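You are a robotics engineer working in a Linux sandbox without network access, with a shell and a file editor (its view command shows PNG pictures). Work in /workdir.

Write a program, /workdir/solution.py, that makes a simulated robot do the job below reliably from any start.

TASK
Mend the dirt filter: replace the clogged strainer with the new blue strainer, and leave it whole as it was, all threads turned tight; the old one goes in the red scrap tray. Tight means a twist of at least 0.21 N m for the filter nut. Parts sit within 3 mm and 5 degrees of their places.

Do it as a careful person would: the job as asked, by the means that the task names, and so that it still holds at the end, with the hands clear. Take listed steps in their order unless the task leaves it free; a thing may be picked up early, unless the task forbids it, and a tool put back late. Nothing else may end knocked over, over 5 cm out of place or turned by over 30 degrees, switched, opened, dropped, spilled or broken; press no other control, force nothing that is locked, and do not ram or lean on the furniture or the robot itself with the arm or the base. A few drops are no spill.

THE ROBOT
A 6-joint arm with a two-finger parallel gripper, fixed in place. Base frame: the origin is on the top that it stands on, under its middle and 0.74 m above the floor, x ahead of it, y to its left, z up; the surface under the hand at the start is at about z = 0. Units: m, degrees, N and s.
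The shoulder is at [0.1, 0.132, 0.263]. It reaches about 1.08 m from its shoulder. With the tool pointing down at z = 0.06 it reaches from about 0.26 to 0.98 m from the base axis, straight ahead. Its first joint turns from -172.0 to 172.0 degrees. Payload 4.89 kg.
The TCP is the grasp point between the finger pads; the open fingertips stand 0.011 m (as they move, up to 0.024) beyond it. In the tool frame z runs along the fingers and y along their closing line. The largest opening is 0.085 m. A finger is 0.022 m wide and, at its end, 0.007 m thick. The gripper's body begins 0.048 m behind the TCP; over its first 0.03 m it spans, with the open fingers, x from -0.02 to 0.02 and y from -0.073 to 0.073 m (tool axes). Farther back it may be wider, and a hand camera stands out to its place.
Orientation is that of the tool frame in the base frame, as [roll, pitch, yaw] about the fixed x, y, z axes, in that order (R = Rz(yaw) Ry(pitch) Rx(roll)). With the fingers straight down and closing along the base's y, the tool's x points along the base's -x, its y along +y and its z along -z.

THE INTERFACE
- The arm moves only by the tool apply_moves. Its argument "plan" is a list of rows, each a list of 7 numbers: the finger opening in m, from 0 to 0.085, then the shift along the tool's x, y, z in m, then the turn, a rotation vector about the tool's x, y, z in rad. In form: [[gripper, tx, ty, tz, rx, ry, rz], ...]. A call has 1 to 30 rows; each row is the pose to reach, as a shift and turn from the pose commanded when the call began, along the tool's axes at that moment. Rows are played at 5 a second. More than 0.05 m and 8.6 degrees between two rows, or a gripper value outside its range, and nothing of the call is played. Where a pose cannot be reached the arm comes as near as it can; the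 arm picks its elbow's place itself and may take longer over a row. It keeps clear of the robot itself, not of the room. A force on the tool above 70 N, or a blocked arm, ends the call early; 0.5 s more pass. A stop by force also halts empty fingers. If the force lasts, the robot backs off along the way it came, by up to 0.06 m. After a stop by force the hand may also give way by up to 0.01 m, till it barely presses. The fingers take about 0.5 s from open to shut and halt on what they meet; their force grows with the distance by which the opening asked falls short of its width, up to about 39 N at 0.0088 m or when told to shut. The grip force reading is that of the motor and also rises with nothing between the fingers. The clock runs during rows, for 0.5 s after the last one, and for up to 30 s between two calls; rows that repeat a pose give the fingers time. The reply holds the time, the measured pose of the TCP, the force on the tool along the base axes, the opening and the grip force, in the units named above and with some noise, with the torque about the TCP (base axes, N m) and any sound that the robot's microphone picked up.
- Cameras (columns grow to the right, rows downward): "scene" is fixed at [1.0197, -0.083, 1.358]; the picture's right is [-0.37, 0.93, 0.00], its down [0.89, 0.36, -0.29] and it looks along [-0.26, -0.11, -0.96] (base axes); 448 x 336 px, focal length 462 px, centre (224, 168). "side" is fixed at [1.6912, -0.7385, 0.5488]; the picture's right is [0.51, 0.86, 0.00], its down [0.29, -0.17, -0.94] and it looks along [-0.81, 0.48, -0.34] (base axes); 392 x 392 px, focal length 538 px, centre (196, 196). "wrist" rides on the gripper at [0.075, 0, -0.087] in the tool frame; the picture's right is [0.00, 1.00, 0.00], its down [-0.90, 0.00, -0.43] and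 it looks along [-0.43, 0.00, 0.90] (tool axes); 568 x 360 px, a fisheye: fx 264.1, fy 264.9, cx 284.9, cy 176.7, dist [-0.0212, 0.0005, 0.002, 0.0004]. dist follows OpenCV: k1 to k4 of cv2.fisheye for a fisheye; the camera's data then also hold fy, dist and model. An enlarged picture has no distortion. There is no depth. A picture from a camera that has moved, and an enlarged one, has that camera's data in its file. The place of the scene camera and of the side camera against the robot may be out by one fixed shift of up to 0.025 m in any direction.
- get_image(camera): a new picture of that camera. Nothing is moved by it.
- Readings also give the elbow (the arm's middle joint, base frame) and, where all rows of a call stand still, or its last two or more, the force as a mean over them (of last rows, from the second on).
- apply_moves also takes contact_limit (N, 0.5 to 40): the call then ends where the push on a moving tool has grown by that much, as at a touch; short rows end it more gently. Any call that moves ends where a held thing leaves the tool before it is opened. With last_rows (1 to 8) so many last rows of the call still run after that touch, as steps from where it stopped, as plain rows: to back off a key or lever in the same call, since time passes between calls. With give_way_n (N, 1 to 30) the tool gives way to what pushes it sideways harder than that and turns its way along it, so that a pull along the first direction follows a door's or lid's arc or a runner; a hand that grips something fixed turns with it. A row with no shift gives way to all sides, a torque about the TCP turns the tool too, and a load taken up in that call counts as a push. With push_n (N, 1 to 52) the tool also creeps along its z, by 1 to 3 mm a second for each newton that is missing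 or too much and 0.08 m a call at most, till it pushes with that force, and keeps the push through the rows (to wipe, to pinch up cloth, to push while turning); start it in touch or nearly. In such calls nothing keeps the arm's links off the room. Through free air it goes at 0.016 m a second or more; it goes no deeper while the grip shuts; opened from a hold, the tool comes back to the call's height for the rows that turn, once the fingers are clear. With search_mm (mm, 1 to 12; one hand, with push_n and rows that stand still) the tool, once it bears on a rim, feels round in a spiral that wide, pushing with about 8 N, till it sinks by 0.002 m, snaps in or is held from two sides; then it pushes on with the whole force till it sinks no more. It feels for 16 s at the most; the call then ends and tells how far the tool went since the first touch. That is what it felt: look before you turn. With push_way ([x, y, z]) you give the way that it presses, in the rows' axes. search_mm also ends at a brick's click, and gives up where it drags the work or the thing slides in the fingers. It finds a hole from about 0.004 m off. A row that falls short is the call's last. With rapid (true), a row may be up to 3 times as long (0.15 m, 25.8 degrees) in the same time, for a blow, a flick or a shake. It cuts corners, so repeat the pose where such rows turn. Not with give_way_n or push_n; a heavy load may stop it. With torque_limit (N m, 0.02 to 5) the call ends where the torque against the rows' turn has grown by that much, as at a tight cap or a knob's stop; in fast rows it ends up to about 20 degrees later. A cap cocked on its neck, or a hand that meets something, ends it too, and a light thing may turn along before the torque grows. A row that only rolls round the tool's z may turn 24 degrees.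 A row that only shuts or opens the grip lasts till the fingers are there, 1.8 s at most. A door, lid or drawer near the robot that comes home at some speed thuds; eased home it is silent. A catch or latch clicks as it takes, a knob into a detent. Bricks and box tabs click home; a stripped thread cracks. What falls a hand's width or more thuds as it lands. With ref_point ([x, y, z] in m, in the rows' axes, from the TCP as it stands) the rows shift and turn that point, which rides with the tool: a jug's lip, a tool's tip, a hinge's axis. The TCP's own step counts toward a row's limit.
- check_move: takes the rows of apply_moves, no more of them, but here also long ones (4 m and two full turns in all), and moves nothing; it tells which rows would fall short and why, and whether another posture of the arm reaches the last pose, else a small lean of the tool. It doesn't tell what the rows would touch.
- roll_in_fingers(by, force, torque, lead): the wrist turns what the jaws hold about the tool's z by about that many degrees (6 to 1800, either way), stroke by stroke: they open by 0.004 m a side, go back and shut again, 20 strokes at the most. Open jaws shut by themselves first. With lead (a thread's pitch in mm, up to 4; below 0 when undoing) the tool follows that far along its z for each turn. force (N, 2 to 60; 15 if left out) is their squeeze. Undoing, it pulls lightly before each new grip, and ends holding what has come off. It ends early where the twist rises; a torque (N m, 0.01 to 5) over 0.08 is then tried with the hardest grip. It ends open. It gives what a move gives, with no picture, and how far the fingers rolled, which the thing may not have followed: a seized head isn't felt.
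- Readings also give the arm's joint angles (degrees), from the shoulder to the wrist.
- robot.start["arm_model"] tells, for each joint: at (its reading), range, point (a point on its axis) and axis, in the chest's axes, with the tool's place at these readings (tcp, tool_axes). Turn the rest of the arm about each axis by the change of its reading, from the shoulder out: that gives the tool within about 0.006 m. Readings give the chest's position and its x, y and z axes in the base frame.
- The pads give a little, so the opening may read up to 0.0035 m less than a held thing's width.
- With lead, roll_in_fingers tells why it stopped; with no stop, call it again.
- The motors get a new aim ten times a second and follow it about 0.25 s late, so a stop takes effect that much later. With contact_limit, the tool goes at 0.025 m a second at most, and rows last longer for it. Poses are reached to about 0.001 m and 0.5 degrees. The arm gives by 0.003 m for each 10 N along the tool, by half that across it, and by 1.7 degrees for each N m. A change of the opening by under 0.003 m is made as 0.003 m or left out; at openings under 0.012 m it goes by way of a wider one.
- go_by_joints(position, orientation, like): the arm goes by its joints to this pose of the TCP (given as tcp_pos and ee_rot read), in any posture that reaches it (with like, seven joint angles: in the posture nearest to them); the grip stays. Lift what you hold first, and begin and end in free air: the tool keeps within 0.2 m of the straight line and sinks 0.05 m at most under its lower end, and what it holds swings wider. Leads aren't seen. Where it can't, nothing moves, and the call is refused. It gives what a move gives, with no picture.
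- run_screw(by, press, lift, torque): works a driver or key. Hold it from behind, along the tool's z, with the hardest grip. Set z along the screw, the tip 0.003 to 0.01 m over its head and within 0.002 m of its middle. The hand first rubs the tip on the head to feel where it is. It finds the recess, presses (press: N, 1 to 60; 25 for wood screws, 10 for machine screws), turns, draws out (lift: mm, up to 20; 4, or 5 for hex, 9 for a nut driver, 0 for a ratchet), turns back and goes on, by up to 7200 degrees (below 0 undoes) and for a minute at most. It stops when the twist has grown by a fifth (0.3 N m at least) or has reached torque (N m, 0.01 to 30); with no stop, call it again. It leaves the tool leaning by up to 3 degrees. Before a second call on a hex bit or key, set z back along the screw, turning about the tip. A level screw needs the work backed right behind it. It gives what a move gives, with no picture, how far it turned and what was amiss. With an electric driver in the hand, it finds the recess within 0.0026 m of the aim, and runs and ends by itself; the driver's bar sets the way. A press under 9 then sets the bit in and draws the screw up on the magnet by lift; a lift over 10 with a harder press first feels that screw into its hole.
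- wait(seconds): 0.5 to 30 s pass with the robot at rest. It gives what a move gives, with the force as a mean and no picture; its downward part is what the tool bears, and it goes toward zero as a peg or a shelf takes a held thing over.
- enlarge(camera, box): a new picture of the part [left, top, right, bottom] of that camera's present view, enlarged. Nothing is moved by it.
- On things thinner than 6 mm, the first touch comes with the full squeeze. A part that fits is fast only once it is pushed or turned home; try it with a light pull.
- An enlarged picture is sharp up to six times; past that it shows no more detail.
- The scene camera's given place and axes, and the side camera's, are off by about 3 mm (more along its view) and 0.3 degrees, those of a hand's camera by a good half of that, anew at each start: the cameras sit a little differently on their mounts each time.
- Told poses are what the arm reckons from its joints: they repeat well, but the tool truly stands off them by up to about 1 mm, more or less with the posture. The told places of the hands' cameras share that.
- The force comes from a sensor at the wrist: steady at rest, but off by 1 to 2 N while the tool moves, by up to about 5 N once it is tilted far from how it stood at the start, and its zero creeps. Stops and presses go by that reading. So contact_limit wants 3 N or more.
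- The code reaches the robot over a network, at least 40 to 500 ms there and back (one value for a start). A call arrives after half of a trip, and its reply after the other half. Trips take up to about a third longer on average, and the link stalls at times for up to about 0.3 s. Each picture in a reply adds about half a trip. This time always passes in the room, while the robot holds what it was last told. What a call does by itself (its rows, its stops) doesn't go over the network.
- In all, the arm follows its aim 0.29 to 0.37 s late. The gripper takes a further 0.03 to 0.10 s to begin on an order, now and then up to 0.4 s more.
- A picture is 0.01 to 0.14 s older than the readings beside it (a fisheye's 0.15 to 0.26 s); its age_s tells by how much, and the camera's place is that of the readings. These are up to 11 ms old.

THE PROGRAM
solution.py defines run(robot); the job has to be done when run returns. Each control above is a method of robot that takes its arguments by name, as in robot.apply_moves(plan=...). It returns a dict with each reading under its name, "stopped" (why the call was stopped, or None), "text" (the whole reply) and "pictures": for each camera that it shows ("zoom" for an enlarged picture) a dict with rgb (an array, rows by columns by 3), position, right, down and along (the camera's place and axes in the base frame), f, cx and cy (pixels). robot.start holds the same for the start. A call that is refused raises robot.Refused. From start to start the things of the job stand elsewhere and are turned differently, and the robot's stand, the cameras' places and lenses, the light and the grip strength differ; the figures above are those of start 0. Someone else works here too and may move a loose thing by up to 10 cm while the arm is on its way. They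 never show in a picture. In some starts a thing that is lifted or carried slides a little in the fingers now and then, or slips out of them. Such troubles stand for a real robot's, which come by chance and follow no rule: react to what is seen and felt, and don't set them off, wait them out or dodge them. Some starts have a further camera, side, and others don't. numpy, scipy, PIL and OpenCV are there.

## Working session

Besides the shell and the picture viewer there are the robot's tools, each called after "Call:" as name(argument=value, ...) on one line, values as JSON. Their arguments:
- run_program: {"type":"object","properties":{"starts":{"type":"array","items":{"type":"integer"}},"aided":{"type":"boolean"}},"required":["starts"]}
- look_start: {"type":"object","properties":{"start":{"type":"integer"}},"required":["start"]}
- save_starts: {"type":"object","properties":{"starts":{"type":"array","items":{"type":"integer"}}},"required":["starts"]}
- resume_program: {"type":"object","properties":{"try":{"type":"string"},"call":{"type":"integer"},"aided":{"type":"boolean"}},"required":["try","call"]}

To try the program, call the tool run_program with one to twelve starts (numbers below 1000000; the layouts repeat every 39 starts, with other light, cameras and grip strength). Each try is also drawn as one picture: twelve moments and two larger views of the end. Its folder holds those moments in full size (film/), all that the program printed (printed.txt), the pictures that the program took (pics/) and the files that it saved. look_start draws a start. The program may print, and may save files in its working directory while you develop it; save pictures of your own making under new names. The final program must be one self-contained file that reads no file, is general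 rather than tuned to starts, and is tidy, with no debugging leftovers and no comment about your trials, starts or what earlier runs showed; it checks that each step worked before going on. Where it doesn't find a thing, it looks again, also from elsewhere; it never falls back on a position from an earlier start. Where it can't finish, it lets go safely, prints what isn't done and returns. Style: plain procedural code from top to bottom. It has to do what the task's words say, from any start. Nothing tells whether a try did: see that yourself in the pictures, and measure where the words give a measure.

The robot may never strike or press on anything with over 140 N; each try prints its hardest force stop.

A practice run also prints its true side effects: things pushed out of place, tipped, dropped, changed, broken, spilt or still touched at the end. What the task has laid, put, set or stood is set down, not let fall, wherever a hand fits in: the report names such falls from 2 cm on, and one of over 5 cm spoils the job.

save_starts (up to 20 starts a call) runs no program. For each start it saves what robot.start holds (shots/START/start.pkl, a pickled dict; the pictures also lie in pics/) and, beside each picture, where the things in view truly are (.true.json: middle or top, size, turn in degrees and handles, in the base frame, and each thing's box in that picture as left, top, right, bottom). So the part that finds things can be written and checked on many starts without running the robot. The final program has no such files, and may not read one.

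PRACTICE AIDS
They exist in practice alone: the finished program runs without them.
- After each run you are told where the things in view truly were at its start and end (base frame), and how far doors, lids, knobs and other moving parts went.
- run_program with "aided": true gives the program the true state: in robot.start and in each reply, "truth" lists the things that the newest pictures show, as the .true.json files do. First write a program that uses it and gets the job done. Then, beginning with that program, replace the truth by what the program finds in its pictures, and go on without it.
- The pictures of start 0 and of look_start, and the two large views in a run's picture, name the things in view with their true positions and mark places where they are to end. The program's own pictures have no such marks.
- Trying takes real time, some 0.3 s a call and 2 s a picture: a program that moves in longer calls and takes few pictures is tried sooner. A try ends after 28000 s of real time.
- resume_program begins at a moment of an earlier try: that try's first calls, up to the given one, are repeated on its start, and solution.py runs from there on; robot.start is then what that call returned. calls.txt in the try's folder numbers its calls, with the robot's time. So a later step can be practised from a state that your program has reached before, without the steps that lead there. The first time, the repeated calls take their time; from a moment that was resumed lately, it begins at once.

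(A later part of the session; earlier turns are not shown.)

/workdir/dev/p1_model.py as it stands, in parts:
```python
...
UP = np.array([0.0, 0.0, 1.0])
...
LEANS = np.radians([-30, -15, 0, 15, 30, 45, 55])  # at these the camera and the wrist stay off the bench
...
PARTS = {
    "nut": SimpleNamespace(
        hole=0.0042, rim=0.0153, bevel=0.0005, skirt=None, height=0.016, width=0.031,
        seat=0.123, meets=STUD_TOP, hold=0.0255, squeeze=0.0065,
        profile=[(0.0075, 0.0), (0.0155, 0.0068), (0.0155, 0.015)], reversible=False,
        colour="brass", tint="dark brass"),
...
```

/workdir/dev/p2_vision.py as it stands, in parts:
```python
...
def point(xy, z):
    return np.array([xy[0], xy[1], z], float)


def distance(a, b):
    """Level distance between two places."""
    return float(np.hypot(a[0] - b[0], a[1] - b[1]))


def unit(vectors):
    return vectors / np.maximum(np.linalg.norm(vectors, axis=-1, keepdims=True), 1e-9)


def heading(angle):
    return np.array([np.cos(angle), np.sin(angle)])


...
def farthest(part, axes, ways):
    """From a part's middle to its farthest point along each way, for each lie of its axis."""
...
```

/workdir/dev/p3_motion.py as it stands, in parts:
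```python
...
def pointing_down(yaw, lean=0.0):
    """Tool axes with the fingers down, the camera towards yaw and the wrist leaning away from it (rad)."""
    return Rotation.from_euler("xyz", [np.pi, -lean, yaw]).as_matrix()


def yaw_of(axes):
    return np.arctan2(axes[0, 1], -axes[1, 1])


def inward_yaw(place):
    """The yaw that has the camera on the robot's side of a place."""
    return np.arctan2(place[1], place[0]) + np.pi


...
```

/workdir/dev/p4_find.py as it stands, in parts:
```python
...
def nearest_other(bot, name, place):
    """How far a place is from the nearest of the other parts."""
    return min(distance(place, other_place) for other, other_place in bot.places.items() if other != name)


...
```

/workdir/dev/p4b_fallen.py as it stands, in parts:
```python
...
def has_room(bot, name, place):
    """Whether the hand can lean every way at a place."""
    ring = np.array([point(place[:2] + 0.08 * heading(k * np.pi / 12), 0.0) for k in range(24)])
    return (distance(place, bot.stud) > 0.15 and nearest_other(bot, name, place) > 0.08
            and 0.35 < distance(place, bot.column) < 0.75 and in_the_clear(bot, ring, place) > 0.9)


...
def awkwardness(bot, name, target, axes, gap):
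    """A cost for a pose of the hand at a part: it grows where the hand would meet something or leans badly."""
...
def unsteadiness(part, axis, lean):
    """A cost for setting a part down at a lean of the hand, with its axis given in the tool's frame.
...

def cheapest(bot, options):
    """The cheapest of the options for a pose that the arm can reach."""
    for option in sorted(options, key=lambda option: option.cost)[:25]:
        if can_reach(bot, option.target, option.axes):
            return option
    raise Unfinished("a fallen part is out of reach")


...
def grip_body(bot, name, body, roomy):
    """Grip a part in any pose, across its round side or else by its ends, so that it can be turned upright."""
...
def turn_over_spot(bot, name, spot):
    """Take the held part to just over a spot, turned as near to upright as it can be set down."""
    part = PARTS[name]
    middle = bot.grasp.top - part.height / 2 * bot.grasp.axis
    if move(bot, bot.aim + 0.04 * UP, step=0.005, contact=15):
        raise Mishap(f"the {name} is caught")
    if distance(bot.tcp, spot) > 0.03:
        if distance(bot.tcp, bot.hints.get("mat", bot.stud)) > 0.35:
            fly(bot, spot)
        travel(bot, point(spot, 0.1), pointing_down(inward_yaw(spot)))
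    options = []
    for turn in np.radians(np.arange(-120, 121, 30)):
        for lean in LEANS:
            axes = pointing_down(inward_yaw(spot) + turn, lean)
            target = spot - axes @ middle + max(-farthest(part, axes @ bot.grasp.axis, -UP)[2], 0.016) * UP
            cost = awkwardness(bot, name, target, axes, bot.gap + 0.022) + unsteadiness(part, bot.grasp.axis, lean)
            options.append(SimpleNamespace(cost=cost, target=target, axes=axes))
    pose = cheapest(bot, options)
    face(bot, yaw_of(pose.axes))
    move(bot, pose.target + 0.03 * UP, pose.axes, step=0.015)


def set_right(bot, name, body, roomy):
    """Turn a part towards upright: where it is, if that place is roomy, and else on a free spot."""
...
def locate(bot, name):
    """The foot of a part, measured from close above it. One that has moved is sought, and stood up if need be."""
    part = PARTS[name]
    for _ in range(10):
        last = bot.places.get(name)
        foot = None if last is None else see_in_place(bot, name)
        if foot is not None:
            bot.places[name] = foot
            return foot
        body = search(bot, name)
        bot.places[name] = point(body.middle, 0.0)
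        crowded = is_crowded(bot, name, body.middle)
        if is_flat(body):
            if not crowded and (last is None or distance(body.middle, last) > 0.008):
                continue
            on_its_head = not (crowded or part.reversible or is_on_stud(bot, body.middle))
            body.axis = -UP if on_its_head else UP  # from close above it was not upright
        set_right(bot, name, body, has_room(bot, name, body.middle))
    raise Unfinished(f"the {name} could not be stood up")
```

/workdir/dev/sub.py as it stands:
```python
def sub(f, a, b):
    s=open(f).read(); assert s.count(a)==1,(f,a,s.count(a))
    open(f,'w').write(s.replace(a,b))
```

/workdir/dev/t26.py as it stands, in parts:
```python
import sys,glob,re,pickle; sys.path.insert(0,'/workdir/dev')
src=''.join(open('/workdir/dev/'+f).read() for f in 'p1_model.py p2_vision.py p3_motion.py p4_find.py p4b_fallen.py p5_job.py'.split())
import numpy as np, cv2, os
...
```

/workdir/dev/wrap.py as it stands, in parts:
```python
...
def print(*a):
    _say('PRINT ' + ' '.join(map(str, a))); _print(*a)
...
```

Call:
run_program(starts=[59,60,61,62,63,64,65,66,67,68,98,104], aided=true)

```text
start 59: the program ran to its end; ended at 543 s after 367 calls; force stops 0; side effects: none; picture: runs/034_start59/film.png
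truly, at the start (base frame, m): filter head middle [0.272, -0.493, 0.066], turned 135.0 degrees; blue strainer middle [0.06, -0.379, 0.027], turned 138.0 degrees; filter bowl middle [0.272, -0.493, 0.08], turned 135.0 degrees; seal collar middle [0.272, -0.493, 0.118], turned 135.0 degrees; filter nut middle [0.272, -0.493, 0.131], turned 135.0 degrees; scrap top [0.559, -0.716, 0.004], turned 142.0 degrees; dirt filter leaflet middle [0.002, -0.607, 0.133], turned 139.0 degrees; red scrap tray middle [0.559, -0.716, 0.015], turned 142.0 degrees
truly, at the end (base frame, m): filter head middle [0.272, -0.493, 0.066], turned 135.0 degrees; blue strainer middle [0.271, -0.493, 0.069], turned 139.0 degrees; filter bowl middle [0.272, -0.493, 0.08], turned 134.0 degrees; seal collar middle [0.272, -0.493, 0.118], turned 140.0 degrees; filter nut middle [0.272, -0.493, 0.131], turned -178.0 degrees; clogged strainer middle [0.556, -0.715, 0.027], turned 135.0 degrees; scrap top [0.56, -0.716, 0.004], turned 142.0 degrees; dirt filter leaflet middle [0.002, -0.607, 0.133], turned 139.0 degrees; spares tray middle [0.06, -0.379, 0.007], turned 138.0 degrees
Done: the blue strainer is in, the nut is tight and the clogged strainer is in the scrap tray.

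start 60: the program ran to its end; ended at 506 s after 348 calls; force stops 0; side effects: none; picture: runs/034_start60/film.png
truly, at the start (base frame, m): filter head middle [0.673, -0.075, 0.066], turned 121.0 degrees; blue strainer middle [0.42, 0.021, 0.027], turned 164.0 degrees; filter bowl middle [0.673, -0.075, 0.08], turned 121.0 degrees; seal collar middle [0.673, -0.075, 0.118], turned 121.0 degrees; filter nut middle [0.673, -0.075, 0.131], turned 121.0 degrees; scrap top [0.896, -0.378, 0.004], turned 135.0 degrees; spares tray middle [0.42, 0.021, 0.007], turned 164.0 degrees
truly, at the end (base frame, m): filter head middle [0.673, -0.075, 0.066], turned 121.0 degrees; blue strainer middle [0.674, -0.075, 0.069], turned 156.0 degrees; filter bowl middle [0.673, -0.074, 0.08], turned 122.0 degrees; seal collar middle [0.673, -0.075, 0.118], turned 121.0 degrees; filter nut middle [0.673, -0.075, 0.131], turned 153.0 degrees; clogged strainer middle [0.889, -0.375, 0.027], turned 121.0 degrees; scrap top [0.896, -0.378, 0.004], turned 135.0 degrees; spares tray middle [0.42, 0.021, 0.007], turned 164.0 degrees
the fingers did not close on the nut; trying again
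Done: the blue strainer is in, the nut is tight and the clogged strainer is in the scrap tray.

start 61: the program ran to its end; ended at 783 s after 462 calls; force stops 0; side effects: none; picture: runs/034_start61/film.png
truly, at the start (base frame, m): filter head middle [0.593, -0.083, 0.066], turned 145.0 degrees; blue strainer middle [0.382, 0.034, 0.027], turned 102.0 degrees; filter bowl middle [0.593, -0.083, 0.08], turned 145.0 degrees; seal collar middle [0.593, -0.083, 0.118], turned 145.0 degrees; filter nut middle [0.593, -0.083, 0.131], turned 145.0 degrees; scrap top [0.817, -0.399, 0.004], turned 130.0 degrees; spares tray middle [0.382, 0.034, 0.007], turned 102.0 degrees
truly, at the end (base frame, m): filter head middle [0.593, -0.083, 0.066], turned 145.0 degrees; blue strainer middle [0.382, 0.034, 0.027], turned 102.0 degrees; filter bowl middle [0.593, -0.083, 0.08], turned 145.0 degrees; seal collar middle [0.593, -0.083, 0.119], turned 145.0 degrees; filter nut middle [0.73, 0.0, 0.015], turned 119.0 degrees; scrap top [0.817, -0.399, 0.004], turned 130.0 degrees; spares tray middle [0.382, 0.034, 0.007], turned 102.0 degrees
the nut slipped out of the fingers; trying again
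the nut slipped out of the fingers; trying again
the nut slipped out of the fingers; trying again
Not done: taking off the nut, and all that comes after it (the nut could not be stood up).

start 62: the program ran to its end; ended at 483 s after 354 calls; force stops 0; side effects: none; picture: runs/034_start62/film.png
truly, at the start (base frame, m): filter head middle [0.504, -0.027, 0.066], turned 136.0 degrees; blue strainer middle [0.332, 0.067, 0.027], turned 148.0 degrees; filter bowl middle [0.504, -0.027, 0.08], turned 136.0 degrees; seal collar middle [0.504, -0.027, 0.118], turned 136.0 degrees; filter nut middle [0.504, -0.027, 0.131], turned 136.0 degrees; scrap top [0.842, -0.275, 0.004], turned 142.0 degrees; spares tray middle [0.332, 0.067, 0.007], turned 148.0 degrees
truly, at the end (base frame, m): filter head middle [0.504, -0.027, 0.066], turned 136.0 degrees; blue strainer middle [0.504, -0.026, 0.069], turned 152.0 degrees; filter bowl middle [0.504, -0.026, 0.08], turned 132.0 degrees; seal collar middle [0.504, -0.027, 0.118], turned 137.0 degrees; filter nut middle [0.504, -0.027, 0.131], turned -166.0 degrees; clogged strainer middle [0.841, -0.274, 0.027], turned 134.0 degrees; scrap top [0.843, -0.275, 0.004], turned 142.0 degrees; dirt filter leaflet middle [0.385, -0.278, 0.133], turned 137.0 degrees; spares tray middle [0.332, 0.067, 0.007], turned 148.0 degrees
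the blue strainer slipped out of the fingers; trying again
Done: the blue strainer is in, the nut is tight and the clogged strainer is in the scrap tray.

start 63: the program ran to its end; ended at 729 s after 467 calls; force stops 0; side effects: none; picture: runs/034_start63/film.png
truly, at the start (base frame, m): filter head middle [0.588, -0.106, 0.066], turned 162.0 degrees; blue strainer middle [0.337, 0.033, 0.027], turned 156.0 degrees; filter bowl middle [0.588, -0.106, 0.08], turned 162.0 degrees; seal collar middle [0.588, -0.106, 0.118], turned 162.0 degrees; filter nut middle [0.588, -0.106, 0.131], turned 162.0 degrees; scrap top [0.857, -0.344, 0.004], turned 140.0 degrees; dirt filter leaflet middle [0.421, -0.319, 0.133], turned 139.0 degrees
truly, at the end (base frame, m): filter head middle [0.588, -0.106, 0.066], turned 162.0 degrees; blue strainer middle [0.589, -0.106, 0.069], turned 156.0 degrees; filter bowl middle [0.589, -0.107, 0.08], turned 91.0 degrees; seal collar middle [0.588, -0.106, 0.118], turned 161.0 degrees; filter nut middle [0.588, -0.106, 0.131], turned -170.0 degrees; clogged strainer middle [0.856, -0.343, 0.027], turned 162.0 degrees; scrap top [0.857, -0.344, 0.004], turned 140.0 degrees; dirt filter leaflet middle [0.421, -0.319, 0.133], turned 139.0 degrees
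the bowl slipped out of the fingers; trying again
the bowl slipped out of the fingers; trying again
Done: the blue strainer is in, the nut is tight and the clogged strainer is in the scrap tray.

start 64: the program ran to its end; ended at 492 s after 319 calls; force stops 0; side effects: none; picture: runs/034_start64/film.png
truly, at the start (base frame, m): filter head middle [0.277, -0.53, 0.066], turned 68.0 degrees; blue strainer middle [0.178, -0.258, 0.027], turned 96.0 degrees; filter bowl middle [0.277, -0.53, 0.08], turned 68.0 degrees; seal collar middle [0.277, -0.53, 0.118], turned 68.0 degrees; filter nut middle [0.277, -0.53, 0.131], turned 68.0 degrees; scrap top [0.248, -0.868, 0.004], turned 90.0 degrees; dirt filter leaflet middle [-0.027, -0.465, 0.133], turned 86.0 degrees; spares tray middle [0.178, -0.258, 0.007], turned 96.0 degrees
truly, at the end (base frame, m): filter head middle [0.277, -0.529, 0.066], turned 68.0 degrees; blue strainer middle [0.276, -0.53, 0.069], turned 97.0 degrees; filter bowl middle [0.277, -0.53, 0.08], turned 69.0 degrees; seal collar middle [0.277, -0.53, 0.118], turned 68.0 degrees; filter nut middle [0.277, -0.529, 0.131], turned 136.0 degrees; clogged strainer middle [0.247, -0.867, 0.027], turned 69.0 degrees; scrap top [0.248, -0.868, 0.004], turned 90.0 degrees; dirt filter leaflet middle [-0.027, -0.465, 0.133], turned 86.0 degrees
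Done: the blue strainer is in, the nut is tight and the clogged strainer is in the scrap tray.

start 65: the program ran to its end; ended at 632 s after 415 calls; force stops 0; side effects: none; picture: runs/034_start65/film.png
truly, at the start (base frame, m): filter head middle [0.041, 0.53, 0.066], turned -105.0 degrees; blue strainer middle [-0.093, 0.321, 0.027], turned -148.0 degrees; filter bowl middle [0.041, 0.53, 0.08], turned -105.0 degrees; seal collar middle [0.041, 0.53, 0.118], turned -105.0 degrees; filter nut middle [0.041, 0.53, 0.131], turned -105.0 degrees; scrap top [0.291, 0.849, 0.004], turned -130.0 degrees; spares tray middle [-0.093, 0.321, 0.007], turned -148.0 degrees
truly, at the end (base frame, m): filter head middle [0.041, 0.53, 0.066], turned -105.0 degrees; blue strainer middle [0.041, 0.53, 0.069], turned -149.0 degrees; filter bowl middle [0.041, 0.531, 0.08], turned -110.0 degrees; seal collar middle [0.041, 0.531, 0.118], turned -106.0 degrees; filter nut middle [0.041, 0.53, 0.131], turned 145.0 degrees; clogged strainer middle [0.289, 0.848, 0.027], turned -108.0 degrees; scrap top [0.291, 0.849, 0.004], turned -130.0 degrees; dirt filter leaflet middle [0.22, 0.307, 0.133], turned -117.0 degrees; spares tray middle [-0.093, 0.321, 0.007], turned -148.0 degrees
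the bowl slipped out of the fingers; trying again
the nut slipped out of the fingers; trying again
the nut slipped out of the fingers; trying again
the nut slipped out of the fingers; trying again
Done: the blue strainer is in, the nut is tight and the clogged strainer is in the scrap tray.

start 66: the program ran to its end; ended at 505 s after 319 calls; force stops 0; side effects: none; picture: runs/034_start66/film.png
truly, at the start (base frame, m): filter head middle [0.292, -0.513, 0.066], turned 103.0 degrees; blue strainer middle [0.271, -0.231, 0.027], turned 92.0 degrees; filter bowl middle [0.292, -0.513, 0.08], turned 103.0 degrees; seal collar middle [0.292, -0.513, 0.118], turned 103.0 degrees; filter nut middle [0.292, -0.513, 0.131], turned 103.0 degrees; scrap top [0.274, -0.862, 0.004], turned 86.0 degrees; dirt filter leaflet middle [-0.025, -0.464, 0.133], turned 78.0 degrees
truly, at the end (base frame, m): filter head middle [0.292, -0.513, 0.066], turned 103.0 degrees; blue strainer middle [0.292, -0.513, 0.069], turned 98.0 degrees; filter bowl middle [0.292, -0.513, 0.08], turned 104.0 degrees; seal collar middle [0.292, -0.513, 0.118], turned 97.0 degrees; filter nut middle [0.292, -0.513, 0.131], turned 133.0 degrees; clogged strainer middle [0.276, -0.859, 0.027], turned 102.0 degrees; scrap top [0.274, -0.862, 0.004], turned 86.0 degrees; dirt filter leaflet middle [-0.025, -0.464, 0.133], turned 78.0 degrees
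Done: the blue strainer is in, the nut is tight and the clogged strainer is in the scrap tray.

start 67: the program ran to its end; ended at 545 s after 315 calls; force stops 0; side effects: none; picture: runs/034_start67/film.png
truly, at the start (base frame, m): filter head middle [0.586, -0.148, 0.066], turned 164.0 degrees; blue strainer middle [0.376, 0.015, 0.027], turned 151.0 degrees; filter bowl middle [0.586, -0.148, 0.08], turned 164.0 degrees; seal collar middle [0.586, -0.148, 0.118], turned 164.0 degrees; filter nut middle [0.586, -0.148, 0.131], turned 164.0 degrees; scrap top [0.85, -0.37, 0.004], turned 137.0 degrees; dirt filter leaflet middle [0.314, -0.239, 0.133], turned 144.0 degrees; spares tray middle [0.376, 0.015, 0.007], turned 151.0 degrees
truly, at the end (base frame, m): filter head middle [0.585, -0.148, 0.066], turned 164.0 degrees; blue strainer middle [0.586, -0.148, 0.069], turned 151.0 degrees; filter bowl middle [0.585, -0.148, 0.08], turned 164.0 degrees; seal collar middle [0.585, -0.148, 0.118], turned 164.0 degrees; filter nut middle [0.585, -0.148, 0.131], turned -138.0 degrees; clogged strainer middle [0.848, -0.37, 0.027], turned 164.0 degrees; scrap top [0.851, -0.37, 0.004], turned 137.0 degrees; dirt filter leaflet middle [0.314, -0.239, 0.133], turned 144.0 degrees; spares tray middle [0.376, 0.016, 0.007], turned 151.0 degrees
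Done: the blue strainer is in, the nut is tight and the clogged strainer is in the scrap tray.

start 68: the program ran to its end; ended at 479 s after 333 calls; force stops 0; side effects: none; picture: runs/034_start68/film.png
truly, at the start (base frame, m): filter head middle [0.209, -0.493, 0.066], turned 82.0 degrees; blue strainer middle [0.204, -0.225, 0.027], turned 66.0 degrees; filter bowl middle [0.209, -0.493, 0.08], turned 82.0 degrees; seal collar middle [0.209, -0.493, 0.118], turned 82.0 degrees; filter nut middle [0.209, -0.493, 0.131], turned 82.0 degrees; scrap top [0.231, -0.864, 0.004], turned 88.0 degrees; dirt filter leaflet middle [-0.022, -0.533, 0.133], turned 81.0 degrees
truly, at the end (base frame, m): filter head middle [0.209, -0.493, 0.066], turned 82.0 degrees; blue strainer middle [0.209, -0.494, 0.069], turned 66.0 degrees; filter bowl middle [0.209, -0.493, 0.08], turned 82.0 degrees; seal collar middle [0.209, -0.493, 0.118], turned 85.0 degrees; filter nut middle [0.209, -0.493, 0.131], turned 129.0 degrees; clogged strainer middle [0.232, -0.862, 0.027], turned 82.0 degrees; scrap top [0.231, -0.864, 0.004], turned 88.0 degrees; dirt filter leaflet middle [-0.022, -0.533, 0.133], turned 81.0 degrees; spares tray middle [0.204, -0.225, 0.007], turned 66.0 degrees
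Done: the blue strainer is in, the nut is tight and the clogged strainer is in the scrap tray.

start 98: the program ran to its end; ended at 876 s after 601 calls; force stops 0; side effects: none; picture: runs/034_start98/film.png
truly, at the start (base frame, m): filter head middle [0.272, -0.493, 0.066], turned 135.0 degrees; blue strainer middle [0.06, -0.379, 0.027], turned 138.0 degrees; filter bowl middle [0.272, -0.493, 0.08], turned 135.0 degrees; seal collar middle [0.272, -0.493, 0.118], turned 135.0 degrees; filter nut middle [0.272, -0.493, 0.131], turned 135.0 degrees; scrap top [0.559, -0.716, 0.004], turned 142.0 degrees
truly, at the end (base frame, m): filter head middle [0.272, -0.493, 0.066], turned 135.0 degrees; blue strainer middle [0.272, -0.493, 0.069], turned 138.0 degrees; filter bowl middle [0.273, -0.492, 0.08], turned 153.0 degrees; seal collar middle [0.273, -0.493, 0.118], turned 141.0 degrees; filter nut middle [0.272, -0.493, 0.131], turned 180.0 degrees; clogged strainer middle [0.558, -0.717, 0.027], turned 135.0 degrees; scrap top [0.559, -0.716, 0.004], turned 142.0 degrees; dirt filter leaflet middle [0.002, -0.607, 0.133], turned 139.0 degrees; spares tray middle [0.06, -0.379, 0.007], turned 138.0 degrees
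the bowl slipped out of the fingers; trying again
the fingers did not close on the blue strainer; trying again
Done: the blue strainer is in, the nut is tight and the clogged strainer is in the scrap tray.

start 104: the program ran to its end; ended at 575 s after 339 calls; force stops 0; side effects: none; picture: runs/034_start104/film.png
truly, at the start (base frame, m): filter head middle [0.041, 0.53, 0.066], turned -105.0 degrees; blue strainer middle [-0.093, 0.321, 0.027], turned -148.0 degrees; filter bowl middle [0.041, 0.53, 0.08], turned -105.0 degrees; seal collar middle [0.041, 0.53, 0.118], turned -105.0 degrees; filter nut middle [0.041, 0.53, 0.131], turned -105.0 degrees; scrap top [0.291, 0.849, 0.004], turned -130.0 degrees; dirt filter leaflet middle [0.22, 0.307, 0.133], turned -117.0 degrees; spares tray middle [-0.093, 0.321, 0.007], turned -148.0 degrees
truly, at the end (base frame, m): filter head middle [0.042, 0.53, 0.066], turned -105.0 degrees; blue strainer middle [0.041, 0.531, 0.069], turned -149.0 degrees; filter bowl middle [0.041, 0.53, 0.08], turned -106.0 degrees; seal collar middle [0.042, 0.53, 0.118], turned -106.0 degrees; filter nut middle [0.042, 0.53, 0.131], turned -69.0 degrees; clogged strainer middle [0.288, 0.848, 0.027], turned -107.0 degrees; scrap top [0.291, 0.849, 0.004], turned -130.0 degrees; dirt filter leaflet middle [0.22, 0.307, 0.133], turned -117.0 degrees; spares tray middle [-0.093, 0.321, 0.007], turned -148.0 degrees
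Done: the blue strainer is in, the nut is tight and the clogged strainer is in the scrap tray.
```

```bash
cd /workdir && cat dev/brief.py | head -30; python3 dev/brief.py runs/034_start61 100 800 | cut -c1-220 | head -170
```

```text
import sys,re
L=open(sys.argv[1]+'/log.txt').read().split('\n'); t=0; none=0; out=[]
lo,hi=(float(sys.argv[2]),float(sys.argv[3])) if len(sys.argv)>2 else (0,1e9)
for i,l in enumerate(L):
    m=re.search(r' t=([\d.]+)',l)
    if m: t=float(m.group(1))
    if not lo<=t<=hi: continue
    if l.startswith('> see_body'): none+=1
    if re.match(r'(< see_body|< search|PRINT|> search|> set_right|! (grip|turn|carry)|< see_in_place|< spot_up)',l):
        l=re.sub(r'array|namespace|np.float64|\s\s+',' ',l); l=re.sub(r'(\d\.\d{3})\d+',r'\1',l)
        print(f'{i} t={t:.0f} [{none}]',l[:170]); none=0
76 t=124 [0] ! carry: Mishap the nut slipped out of the fingers
78 t=124 [0] PRINT the nut slipped out of the fingers; trying again
87 t=127 [0] > search ['nut']
98 t=145 [1] < see_body  (middle= ([ 0.638 , -0.028, 0.009]), axis= ([-0.203, -0.551, -0.809]), quality=0.857) 
99 t=145 [0] < search  (middle= ([ 0.638 , -0.028, 0.009]), axis= ([-0.203, -0.551, -0.809]), quality=0.857) 
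102 t=145 [0] > set_right ['nut']
124 t=174 [0] ! turn_over_spot: Mishap the nut slipped out of the fingers
127 t=174 [0] PRINT the nut slipped out of the fingers; trying again
132 t=176 [0] > search ['nut']
145 t=195 [1] < see_body  (middle= ([ 0.636, -0.028, 0.010]), axis= ([-0.269, -0.472, -0.839]), quality=0.858) 
146 t=195 [0] < search  (middle= ([ 0.636, -0.028, 0.010]), axis= ([-0.269, -0.472, -0.839]), quality=0.858) 
149 t=195 [0] > set_right ['nut']
187 t=239 [0] > search ['nut']
198 t=257 [1] < see_body  (middle= ([0.659, 0.063, 0.003]), axis= ([ 0.277, -0.088, 0.956]), quality=0.898) 
199 t=257 [0] < search  (middle= ([0.659, 0.063, 0.003]), axis= ([ 0.277, -0.088, 0.956]), quality=0.898) 
202 t=257 [0] > set_right ['nut']
224 t=289 [0] ! turn_over_spot: Mishap the nut slipped out of the fingers
227 t=289 [0] PRINT the nut slipped out of the fingers; trying again
236 t=292 [0] > search ['nut']
247 t=310 [1] < see_body  (middle= ([0.648, 0.071, 0.004]), axis= ([-0.026, 0.399, 0.916]), quality=0.903) 
248 t=310 [0] < search  (middle= ([0.648, 0.071, 0.004]), axis= ([-0.026, 0.399, 0.916]), quality=0.903) 
255 t=318 [0] > search ['nut']
266 t=335 [1] < see_body  (middle= ([0.647, 0.073, 0.010]), axis= ([ 0.079, -0.356, -0.930]), quality=0.908) 
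267 t=335 [0] < search  (middle= ([0.647, 0.073, 0.010]), axis= ([ 0.079, -0.356, -0.930]), quality=0.908) 
270 t=335 [0] > set_right ['nut']
311 t=387 [0] > search ['nut']
322 t=406 [1] < see_body  (middle= ([0.726, 0.003 , 0.016 ]), axis= ([-0.854, -0.508, -0.109]), quality=0.879) 
323 t=406 [0] < search  (middle= ([0.726, 0.003 , 0.016 ]), axis= ([-0.854, -0.508, -0.109]), quality=0.879) 
326 t=406 [0] > set_right ['nut']
354 t=436 [0] > search ['nut']
365 t=455 [1] < see_body  (middle= ([0.728, 0.002 , 0.015]), axis= ([-0.856, -0.499, -0.129]), quality=0.893) 
366 t=455 [0] < search  (middle= ([0.728, 0.002 , 0.015]), axis= ([-0.856, -0.499, -0.129]), quality=0.893) 
369 t=455 [0] > set_right ['nut']
397 t=485 [0] > search ['nut']
408 t=503 [1] < see_body  (middle= ([0.728, 0.001, 0.015]), axis= ([-0.854, -0.503, -0.125 ]), quality=0.888) 
409 t=503 [0] < search  (middle= ([0.728, 0.001, 0.015]), axis= ([-0.854, -0.503, -0.125 ]), quality=0.888) 
412 t=503 [0] > set_right ['nut']
440 t=533 [0] > search ['nut']
451 t=551 [1] < see_body  (middle= ([0.729 , 0.001, 0.015]), axis= ([-0.855, -0.497, -0.142]), quality=0.886) 
452 t=551 [0] < search  (middle= ([0.729 , 0.001, 0.015]), axis= ([-0.855, -0.497, -0.142]), quality=0.886) 
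455 t=551 [0] > set_right ['nut']
483 t=582 [0] > search ['nut']
494 t=602 [1] < see_body  (middle= ([0.729, 0.001, 0.015]), axis= ([-0.855, -0.502, -0.125]), quality=0.892) 
495 t=602 [0] < search  (middle= ([0.729, 0.001, 0.015]), axis= ([-0.855, -0.502, -0.125]), quality=0.892) 
498 t=602 [0] > set_right ['nut']
526 t=632 [0] > search ['nut']
537 t=650 [1] < see_body  (middle= ([0.73 , 0.000, 0.016]), axis= ([-0.848, -0.509, -0.140]), quality=0.879) 
538 t=650 [0] < search  (middle= ([0.73 , 0.000, 0.016]), axis= ([-0.848, -0.509, -0.140]), quality=0.879) 
541 t=650 [0] > set_right ['nut']
569 t=680 [0] > search ['nut']
580 t=701 [1] < see_body  (middle= ([0.730, 0.000, 0.016]), axis= ([-0.858, -0.500, -0.114]), quality=0.884) 
581 t=701 [0] < search  (middle= ([0.730, 0.000, 0.016]), axis= ([-0.858, -0.500, -0.114]), quality=0.884) 
584 t=701 [0] > set_right ['nut']
612 t=732 [0] > search ['nut']
623 t=753 [1] < see_body  (middle= ([0.730, 0.000, 0.016]), axis= ([-0.856, -0.505, -0.104]), quality=0.882) 
624 t=753 [0] < search  (middle= ([0.730, 0.000, 0.016]), axis= ([-0.856, -0.505, -0.104]), quality=0.882) 
627 t=753 [0] > set_right ['nut']
651 t=782 [0] PRINT Not done: taking off the nut, and all that comes after it (the nut could not be stood up).
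```

```bash
cd /workdir && sed -n '271,356p' runs/034_start61/log.txt | cut -c1-290
```

```text
> set_right ['nut']
> free_spot []
  #206 t=342.5 n=8 p=[0.6418, -0.0885, 0.36] r=[-179.9, -0.1, 172.1] j7=-13.8 F=[-0.7, 0.5, -0.5] Tz=-0.01 g=0.0851 ff=0.1 
  #207 t=344.6 n=2 p=[0.6422, -0.09, 0.2996] r=[-179.9, -0.1, 172.1] j7=-14.0 F=[-0.4, 0.0, -0.1] Tz=0.0 g=0.0851 ff=0.1 
  #209 get_image {'camera': 'wrist'} 
< free_spot [0.7275 0.0044 0.    ] 
> grip_body ['nut']
  #210 t=347.4 n=2 p=[0.642, -0.0898, 0.3599] r=[-179.9, -0.1, 172.1] j7=-14.0 F=[-0.1, 0.1, -0.6] Tz=-0.03 g=0.0851 ff=0.2 
  #211 t=349.2 n=5 p=[0.6482, 0.0733, 0.3597] r=[179.9, 0.1, -173.9] j7=-12.2 F=[0.2, 0.2, -0.3] Tz=0.0 g=0.0851 ff=0.1 
> cheapest []
  #212 check every row is in reach
< cheapest namespace(cost=np.float64(1.2624460459086846), target=array([0.6511, 0.0677, 0.0217]), axes=array([[ 0.433, -0.866, -0.25 ],
       [-0.75 , -0.5  ,  0.433],
       [-0.5  ,  0.   , -0.866]]), width=0.031, gap=0.0533) 
  #213 t=351.4 n=5 p=[0.6485, 0.0732, 0.3598] r=[-179.9, 0.3, -59.4] j7=-126.7 F=[-0.4, -0.5, -0.3] Tz=-0.02 g=0.0851 ff=0.1 
  #214 t=353.0 n=4 p=[0.6518, 0.0672, 0.2099] r=[179.8, 30.1, -60.4] j7=-139.0 F=[-1.1, 0.1, -0.9] Tz=-0.1 g=0.0532 ff=0.0 
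  #215 t=359.8 n=30 p=[0.652, 0.0675, 0.0617] r=[179.8, 30.0, -60.4] j7=-138.9 F=[-0.5, 0.4, -0.9] Tz=-0.05 g=0.0532 ff=0.0 
  #216 t=362.2 n=8 p=[0.6518, 0.0675, 0.023] r=[179.9, 30.0, -60.3] j7=-139.0 F=[-1.1, 0.3, 1.7] Tz=-0.03 g=0.0532 ff=0.4 
  #217 t=363.6 n=1 p=[0.6529, 0.0663, 0.0256] r=[-180.0, 29.8, -60.2] j7=-139.0 F=[-0.72, -0.89, 7.26] Tz=-0.08 g=0.0308 ff=28.2 
> turn_over_spot ['nut', array([0.7275, 0.0044, 0.    ])]
  #218 t=366.1 n=8 p=[0.6516, 0.0674, 0.0616] r=[-180.0, 29.9, -60.2] j7=-139.0 F=[-1.1, 0.2, -2.3] Tz=-0.11 g=0.0308 ff=28.3 
  #219 t=367.9 n=5 p=[0.6513, 0.0674, 0.1905] r=[-180.0, 29.9, -60.2] j7=-139.0 F=[-0.8, 0.2, -2.4] Tz=-0.1 g=0.0308 ff=28.1 
  #220 t=369.5 n=4 p=[0.6518, 0.0672, 0.1902] r=[-179.9, 0.1, -59.9] j7=-126.7 F=[-0.5, 0.0, -1.1] Tz=-0.01 g=0.0308 ff=28.3 
  #221 t=371.3 n=5 p=[0.6517, 0.0672, 0.19] r=[179.9, 0.1, -161.6] j7=-25.0 F=[-0.3, 0.3, -0.9] Tz=-0.01 g=0.0308 ff=28.1 
  #222 t=372.8 n=3 p=[0.7268, 0.0042, 0.1898] r=[-179.9, 0.1, -179.5] j7=-11.7 F=[-0.4, 0.5, -0.7] Tz=-0.01 g=0.0308 ff=27.8 
  #223 t=374.2 n=3 p=[0.7272, 0.0043, 0.0996] r=[-179.9, 0.2, -179.4] j7=-11.8 F=[-0.1, 0.1, -0.4] Tz=0.01 g=0.0308 ff=27.4 
> cheapest []
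  #224 check every row is in reach
< cheapest namespace(cost=np.float64(1.0982353991093703), target=array([0.7403, 0.0109, 0.026 ]), axes=array([[-0.495 , -0.5052, -0.7069],
       [-0.2898,  0.863 , -0.4138],
       [ 0.8192,  0.    , -0.5736]])) 
  #225 t=376.8 n=8 p=[0.74, 0.0111, 0.0559] r=[179.6, -55.2, -149.3] j7=-19.7 F=[0.7, 0.4, 0.7] Tz=0.03 g=0.0308 ff=27.7 
  #226 t=379.6 n=14 p=[0.7408, 0.0114, 0.0247] r=[179.7, -55.1, -149.5] j7=-19.7 F=[0.3, 0.6, 1.6] Tz=0.01 g=0.0296 ff=19.1 ["stopped in row 10: the force on the tool changed by as much as was asked; the commanded pose now lies on the row's line, as far along as the tool got"]
  #227 t=380.8 n=1 p=[0.7408, 0.0114, 0.0246] r=[179.7, -55.2, -149.5] j7=-19.6 F=[0.29, 0.42, 1.48] Tz=0.02 g=0.0471 ff=0.0 
  #228 t=382.8 n=6 p=[0.7402, 0.0116, 0.1899] r=[179.7, -55.0, -149.5] j7=-19.7 F=[0.3, -0.1, 0.8] Tz=-0.03 g=0.0471 ff=0.0 
> see_in_place ['nut']
  #229 check every row is in reach
  #230 t=385.5 n=8 p=[0.7276, 0.0046, 0.1898] r=[-180.0, -0.1, 171.8] j7=-3.0 F=[0.2, -0.1, -0.5] Tz=-0.01 g=0.0553 ff=0.2 
  #231 t=386.9 n=3 p=[0.7277, 0.0052, 0.105] r=[-180.0, -0.1, 171.9] j7=-3.0 F=[-0.4, -0.4, 0.1] Tz=0.01 g=0.0553 ff=0.0 
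  #233 enlarge {'camera': 'wrist', 'box': [238, 114, 331, 207]} [('filter nut', [0.727, 0.004, 0.015], 90)]
    ring None
> search ['nut']
  #234 t=390.8 n=7 p=[0.7264, 0.0052, 0.3604] r=[-180.0, -0.1, 171.8] j7=-3.0 F=[-0.2, 0.1, -0.8] Tz=-0.02 g=0.0553 ff=0.0 
  #235 t=392.4 n=4 p=[0.6124, 0.0653, 0.3588] r=[-179.9, 0.3, -173.9] j7=-13.3 F=[0.0, -0.4, -0.3] Tz=-0.03 g=0.0851 ff=0.0 
  #237 get_image {'camera': 'wrist'} 
> see_body ['nut', array([0.7214, 0.0024, 0.0155]), 0.6]
  #238 t=395.6 n=4 p=[0.7209, 0.0019, 0.3601] r=[-180.0, -0.1, -179.7] j7=-11.9 F=[-0.2, 0.7, -0.5] Tz=-0.02 g=0.0851 ff=0.2 
  #240 enlarge {'camera': 'wrist', 'box': [245, 63, 324, 142]} 
  #241 t=400.5 n=4 p=[0.7217, -0.1469, 0.3596] r=[-179.8, 0.1, 168.6] j7=-12.4 F=[-0.2, 0.2, -0.5] Tz=-0.02 g=0.0851 ff=0.0 
  #243 enlarge {'camera': 'wrist', 'box': [333, 50, 408, 125]} 
  #244 t=406.1 n=8 p=[0.7198, 0.154, 0.3601] r=[179.9, 0.1, -167.9] j7=-10.4 F=[-0.5, 0.0, 0.0] Tz=-0.01 g=0.0851 ff=0.0 
  #246 enlarge {'camera': 'wrist', 'box': [160, 50, 235, 125]} 
< see_body namespace(middle=array([0.7267, 0.003 , 0.016 ]), axis=array([-0.8543, -0.5082, -0.1095]), quality=0.8794099688529968) 
< search namespace(middle=array([0.7267, 0.003 , 0.016 ]), axis=array([-0.8543, -0.5082, -0.1095]), quality=0.8794099688529968) 
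> has_room ['nut', array([0.7267, 0.003 , 0.016 ])]
< has_room True 
> set_right ['nut']
> grip_body ['nut']
  #247 t=411.7 n=4 p=[0.7265, 0.0028, 0.3604] r=[179.9, -0.1, -179.8] j7=-11.6 F=[-0.2, 0.6, -0.3] Tz=-0.02 g=0.0851 ff=0.0 
> cheapest []
  #248 check every row is in reach
< cheapest namespace(cost=np.float64(1.0138557197228601), target=array([0.7267, 0.003 , 0.0292]), axes=array([[-0.8594, -0.5113, -0.    ],
       [-0.5113,  0.8594,  0.    ],
       [ 0.    ,  0.    , -1.    ]]), width=0.031, gap=0.0533) 
  #249 t=413.5 n=4 p=[0.7277, 0.003, 0.2104] r=[-179.8, 0.1, -149.2] j7=-42.1 F=[-0.4, -0.2, 0.0] Tz=0.0 g=0.0532 ff=0.0 
  #250 t=421.2 n=30 p=[0.7266, 0.0028, 0.0632] r=[-179.8, 0.2, -149.3] j7=-42.0 F=[-0.5, -0.1, 0.2] Tz=0.0 g=0.0532 ff=0.1 
  #251 t=423.4 n=7 p=[0.7272, 0.0023, 0.0287] r=[-179.8, 0.2, -149.3] j7=-42.1 F=[-0.2, -0.2, -0.1] Tz=0.0 g=0.0532 ff=0.1 
  #252 t=425.7 n=1 p=[0.7272, 0.0022, 0.0287] r=[-179.8, 0.2, -149.3] j7=-42.1 F=[-0.18, -0.24, 0.07] Tz=0.01 g=0.0296 ff=18.9 
> turn_over_spot ['nut', array([0.7267, 0.003 , 0.    ])]
  #253 t=428.1 n=8 p=[0.7268, 0.0025, 0.0692] r=[-179.8, 0.2, -149.3] j7=-42.0 F=[-0.1, -0.1, -1.3] Tz=-0.01 g=0.0296 ff=18.5 
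> cheapest []
  #254 check every row is in reach
< cheapest namespace(cost=np.float64(1.0000036325899808), target=array([0.7273, 0.0022, 0.0287]), axes=array([[-0.8639, -0.5036, -0.    ],
       [-0.5036,  0.8639,  0.    ],
       [ 0.    ,  0.    , -1.    ]])) 
  #255 t=429.5 n=1 p=[0.7274, 0.0021, 0.0586] r=[179.7, 0.1, -149.8] j7=-41.6 F=[-0.6, 0.4, -0.5] Tz=-0.02 g=0.0296 ff=19.0 
  #256 t=431.4 n=15 p=[0.7279, 0.0024, 0.0457] r=[179.7, 0.0, -149.8] j7=-41.7 F=[-0.5, -0.5, 0.2] Tz=-0.03 g=0.03 ff=0.1 ["stopped in row 6: the force on the tool changed by as much as was asked; the commanded pose now lies on the row's line, as far along as the tool got"]
  #257 t=432.6 n=1 p=[0.7275, 0.0026, 0.0443] r=[179.8, 0.1, -149.8] j7=-41.6 F=[-0.46, -0.02, 0.5] Tz=0.01 g=0.0464 ff=0.0 
  #258 t=434.5 n=5 p=[0.7273, 0.0026, 0.1888] r=[179.8, 0.1, -149.8] j7=-41.6 F=[-0.6, 0.5, -0.6] Tz=-0.02 g=0.0464 ff=0.1 
> see_in_place ['nut']
  #259 check every row is in reach
  #260 t=436.5 n=5 p=[0.7269, 0.0037, 0.104] r=[-179.9, -0.2, 171.9] j7=-3.1 F=[-0.2, 0.1, 0.4] Tz=0.01 g=0.0553 ff=0.0 
  #262 enlarge {'camera': 'wrist', 'box': [238, 115, 331, 208]} [('filter nut', [0.728, 0.003, 0.015], 90)]
    ring None
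> search ['nut']
  #263 t=440.3 n=7 p=[0.7263, 0.004, 0.3592] r=[-179.9, -0.2, 172.0] j7=-3.2 F=[-0.4, 0.2, -0.4] Tz=-0.02 g=0.0553 ff=0.1 
```

```bash
cd /workdir && cat > dev/t30.py <<'E'
# offline: how many regrips till a fallen part is upright (ideal outcomes)
import sys,numpy as np
from collections import Counter
G={}
exec(''.join(open(f'/workdir/dev/{f}.py').read() for f in 'p1_model p2_vision p3_motion p4_find p4b_fallen p5_job'.split()),G)
globals().update(G)
def _move(bot,target,axes=None,gap=None,**k):
    bot.tcp=bot.aim=np.array(target)
    if axes is not None: bot.axes=bot.aim_axes=axes
    if gap is not None: bot.gap=gap
    return False
def _close(bot,name,width): bot.gap=width-0.006; bot.held=name
G.update(move=_move,travel=_move,face=lambda *a:None,can_reach=lambda *a:True,close_on=_close,in_the_clear=lambda *a:1.0,
         fly=lambda bot,p:_move(bot,point(p,0.36),pointing_down(inward_yaw(p))))
rng=np.random.default_rng(1); C=Counter(); N=Counter()
for it in range(240):
    az=rng.uniform(-1.1,1.5); r=rng.uniform(0.46,0.63); col=np.array([0.06,0]); stud=col+r*heading(az)
    name=list(PARTS)[it%6]; part=PARTS[name]
    bot=SimpleNamespace(column=col,stud=stud,hints={},failed_grips=[],places={},gap=0.085)
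    left=heading(az+np.pi/2); spots=[]
    cand=stud+np.mgrid[-.3:.3:.005,-.3:.3:.005].reshape(2,-1).T
    lim=rng.uniform(0.05,0.25)
    for k in range(rng.integers(1,6)):
        d=np.linalg.norm(cand-stud,axis=1); rad=np.linalg.norm(cand-col,axis=1)
        room=np.minimum(lim+0.075-(cand-stud)@left, 0.15+(cand-stud)@heading(az))
        for s in spots: room=np.minimum(room,np.linalg.norm(cand-s,axis=1)-0.02)
        cost=d-0.85*(cand-stud)@left+8*np.maximum(0.075-room,0); cost[(d<.16)|(rad<.3)|(rad>.82)|(room<.055)]=9
        spots.append(cand[cost.argmin()])
    rng.shuffle(spots)
    others=[n for n in list(PARTS)[:5] if n!=name]
    for k,n in enumerate(others): bot.places[n]=point(spots[k+1],0) if k+1<len(spots) else point(stud,PARTS[n].seat)
    spot=point(spots[0],0)
    axis=point(heading(rng.uniform(0,7)),rng.normal()*0.08) if part.reversible or it%12<6 else np.array([.05,.02,-1])
    axis=unit(axis); first='head' if axis[2]<-.5 else 'side'
    for step in range(1,8):
        body=SimpleNamespace(middle=spot+0.012*UP,axis=axis)
        grip_body(bot,name,body,True); turn_over_spot(bot,name,spot)
        a=bot.axes@bot.grasp.axis
        if a[2]>0.9 or (part.reversible and a[2]<-.9): break
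        axis=unit(point(a,rng.normal()*0.02+(-0.08 if it%2 else 0.03))) if abs(a[2])<.75 else unit(np.array([.05,.02,-1]))
    C[name,first,step]+=1
for k in sorted(C): print(k,C[k])
E
time python3 dev/t30.py
```

```text
('blue strainer', 'side', 1) 37
('blue strainer', 'side', 7) 3
('bowl', 'head', 2) 20
('bowl', 'side', 1) 20
('clogged strainer', 'side', 1) 38
('clogged strainer', 'side', 7) 2
('nut', 'head', 2) 14
('nut', 'head', 7) 6
('nut', 'side', 1) 14
('nut', 'side', 2) 4
('nut', 'side', 4) 1
('nut', 'side', 7) 1
('ring magnet', 'side', 1) 40
('seal collar', 'side', 1) 39
('seal collar', 'side', 7) 1
real	0m17.376s
user	0m16.932s
sys	0m0.181s
```

```bash
cd /workdir/dev && python3 - <<'E'
from sub import sub
sub('p4b_fallen.py','''def cheapest(bot, options):''','''def next_grip_cost(bot, name, spot, axis):
    """A cost for leaving a part on its side: to stand it up, the wrist has to lean over its top."""
    yaw = np.arctan2(axis[1], axis[0])
    grips = [pointing_down(top + turn, lean) for top in ([yaw, yaw + np.pi] if PARTS[name].reversible else [yaw])
             for turn, lean in ((0.0, LEANS[0]), (np.pi, LEANS[-1]))]
    cost = min(awkwardness(bot, name, point(spot, 0.025), axes, bot.gap + 0.03) for axes in grips)
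    return min(cost, 0.9) * (1 - axis[2] ** 2)


def cheapest(bot, options):''')
sub('p4b_fallen.py','''            target = spot - axes @ middle + max(-farthest(part, axes @ bot.grasp.axis, -UP)[2], 0.016) * UP
            cost = awkwardness(bot, name, target, axes, bot.gap + 0.022) + unsteadiness(part, bot.grasp.axis, lean)
''','''            axis = axes @ bot.grasp.axis
            target = spot - axes @ middle + max(-farthest(part, axis, -UP)[2], 0.016) * UP
            cost = (awkwardness(bot, name, target, axes, bot.gap + 0.022) + unsteadiness(part, bot.grasp.axis, lean)
                    + next_grip_cost(bot, name, spot, axis))
''')
E
time python3 t30.py
```

```text
('blue strainer', 'side', 1) 38
('blue strainer', 'side', 7) 2
('bowl', 'head', 2) 20
('bowl', 'side', 1) 19
('bowl', 'side', 2) 1
('clogged strainer', 'side', 1) 38
('clogged strainer', 'side', 3) 1
('clogged strainer', 'side', 7) 1
('nut', 'head', 2) 15
('nut', 'head', 3) 3
('nut', 'head', 7) 2
('nut', 'side', 1) 18
('nut', 'side', 2) 1
('nut', 'side', 5) 1
('ring magnet', 'side', 1) 39
('ring magnet', 'side', 7) 1
('seal collar', 'side', 1) 39
('seal collar', 'side', 7) 1
real	0m41.346s
user	0m40.938s
sys	0m0.070s
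```

```bash
cd /workdir/dev && python3 - <<'E'
s=open('t30.py').read()
s=s.replace("rng=np.random.default_rng(1)","""_ch=G['cheapest']; H=[]
def ch(bot,o):
    r=_ch(bot,o); H.append((round(r.cost,2),round(np.degrees(yaw_of(r.axes)-inward_yaw(r.target)+np.pi)%360-180),round(np.degrees(np.arcsin(r.axes[2,0]))))); return r
G['cheapest']=ch
rng=np.random.default_rng(1)""")
s=s.replace("    C[name,first,step]+=1","""    C[name,first,step]+=1
    if step>3: print(name,first,round(distance(spot,stud),3),round(nearest_other(bot,name,spot),3),[(float(a),b,c) for a,b,c in H[-6:]],np.round(axis,2))""")
open('t30.py','w').write(s)
E
python3 t30.py | grep -v '^('
```

```text
blue strainer side 0.16 0.095 [(0.32, 91, -30), (1.27, 91, -30), (0.33, 91, -30), (1.27, 91, -30), (0.33, 91, -30), (1.27, 91, -30)] [ 0.69 -0.72 -0.09]
clogged strainer side 0.16 0.095 [(0.33, 120, -30), (1.23, 120, -30), (0.31, 120, -30), (1.23, 120, -30), (0.35, 120, -30), (1.23, 120, -30)] [-0.96  0.27  0.02]
ring magnet side 0.161 0.097 [(0.27, 120, -30), (1.22, 120, -30), (0.28, 120, -30), (1.23, 120, -30), (0.26, 120, -30), (1.22, 120, -30)] [ 0.18  0.98 -0.06]
nut side 0.161 0.095 [(0.17, -60, -30), (1.17, -60, -30), (0.19, -60, -30), (1.17, -60, -30), (0.14, -60, -30), (1.14, 119, 45)] [-0.02  1.    0.07]
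seal collar side 0.161 0.096 [(0.24, 30, -30), (1.3, 30, -30), (0.26, 30, -30), (1.3, 30, -30), (0.24, 30, -30), (1.3, 30, -30)] [-0.93 -0.37 -0.08]
blue strainer side 0.161 0.097 [(0.27, 120, -30), (1.23, 120, -30), (0.27, 120, -30), (1.22, 120, -30), (0.27, 120, -30), (1.22, 120, -30)] [-0.1   0.99 -0.09]
nut head 0.167 0.097 [(1.13, -38, -30), (2.09, -61, -30), (1.13, -38, -30), (2.09, -61, -30), (1.13, -38, -30), (2.09, -61, -30)] [ 0.05  0.02 -1.  ]
nut head 0.161 0.095 [(1.13, -21, -30), (2.11, -61, -30), (1.13, -21, -30), (2.11, -61, -30), (1.13, -21, -30), (2.11, -61, -30)] [ 0.05  0.02 -1.  ]
```

```bash
cd /workdir/dev && python3 - <<'E'
from sub import sub
sub('p4b_fallen.py','''    for _ in range(10):
        last = bot.places.get(name)''','''    for attempt in range(12):
        last = bot.places.get(name)''')
sub('p4b_fallen.py','''        set_right(bot, name, body, has_room(bot, name, body.middle))
''','''        stays = attempt % 3 < 2 and has_room(bot, name, body.middle)  # every third time it goes to another spot
        set_right(bot, name, body, stays)
''')
s=open('t30.py').read()
s=s.replace("    for k in range(rng.integers(1,6)):\n","    def newspot():\n").replace("        spots.append(cand[cost.argmin()])\n","        return cand[cost.argmin()]\n    for k in range(rng.integers(1,6)): spots.append(newspot())\n")
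s=s.replace("grip_body(bot,name,body,True); turn_over_spot(bot,name,spot)","""grip_body(bot,name,body,True)
        if step%3==0: spots[0]=newspot(); spot=point(spots[0],0)
        turn_over_spot(bot,name,spot)""").replace("range(1,8)","range(1,13)")
open('t30.py','w').write(s)
E
python3 t30.py | cut -c1-170
```

```text
nut head 0.166 0.096 [(1.13, -29, -30), (2.1, -60, -30), (1.13, -29, -30), (1.26, 30, 55), (0.18, 27, -30), (0.11, 30, 55)] [-0.9   0.43  0.05]
seal collar side 0.162 0.096 [(1.01, -30, 0), (1.9, -30, 0), (1.01, -30, 0), (1.15, -30, 0), (0.2, 60, -30), (0.09, 59, 55)] [ 0.53  0.84 -0.1 ]
('blue strainer', 'side', 1) 37
('blue strainer', 'side', 2) 2
('blue strainer', 'side', 3) 1
('bowl', 'head', 2) 20
('bowl', 'side', 1) 20
('clogged strainer', 'side', 1) 39
('clogged strainer', 'side', 3) 1
('nut', 'head', 2) 17
('nut', 'head', 3) 2
('nut', 'head', 4) 1
('nut', 'side', 1) 18
('nut', 'side', 2) 2
('ring magnet', 'side', 1) 37
('ring magnet', 'side', 3) 3
('seal collar', 'side', 1) 39
('seal collar', 'side', 4) 1
```

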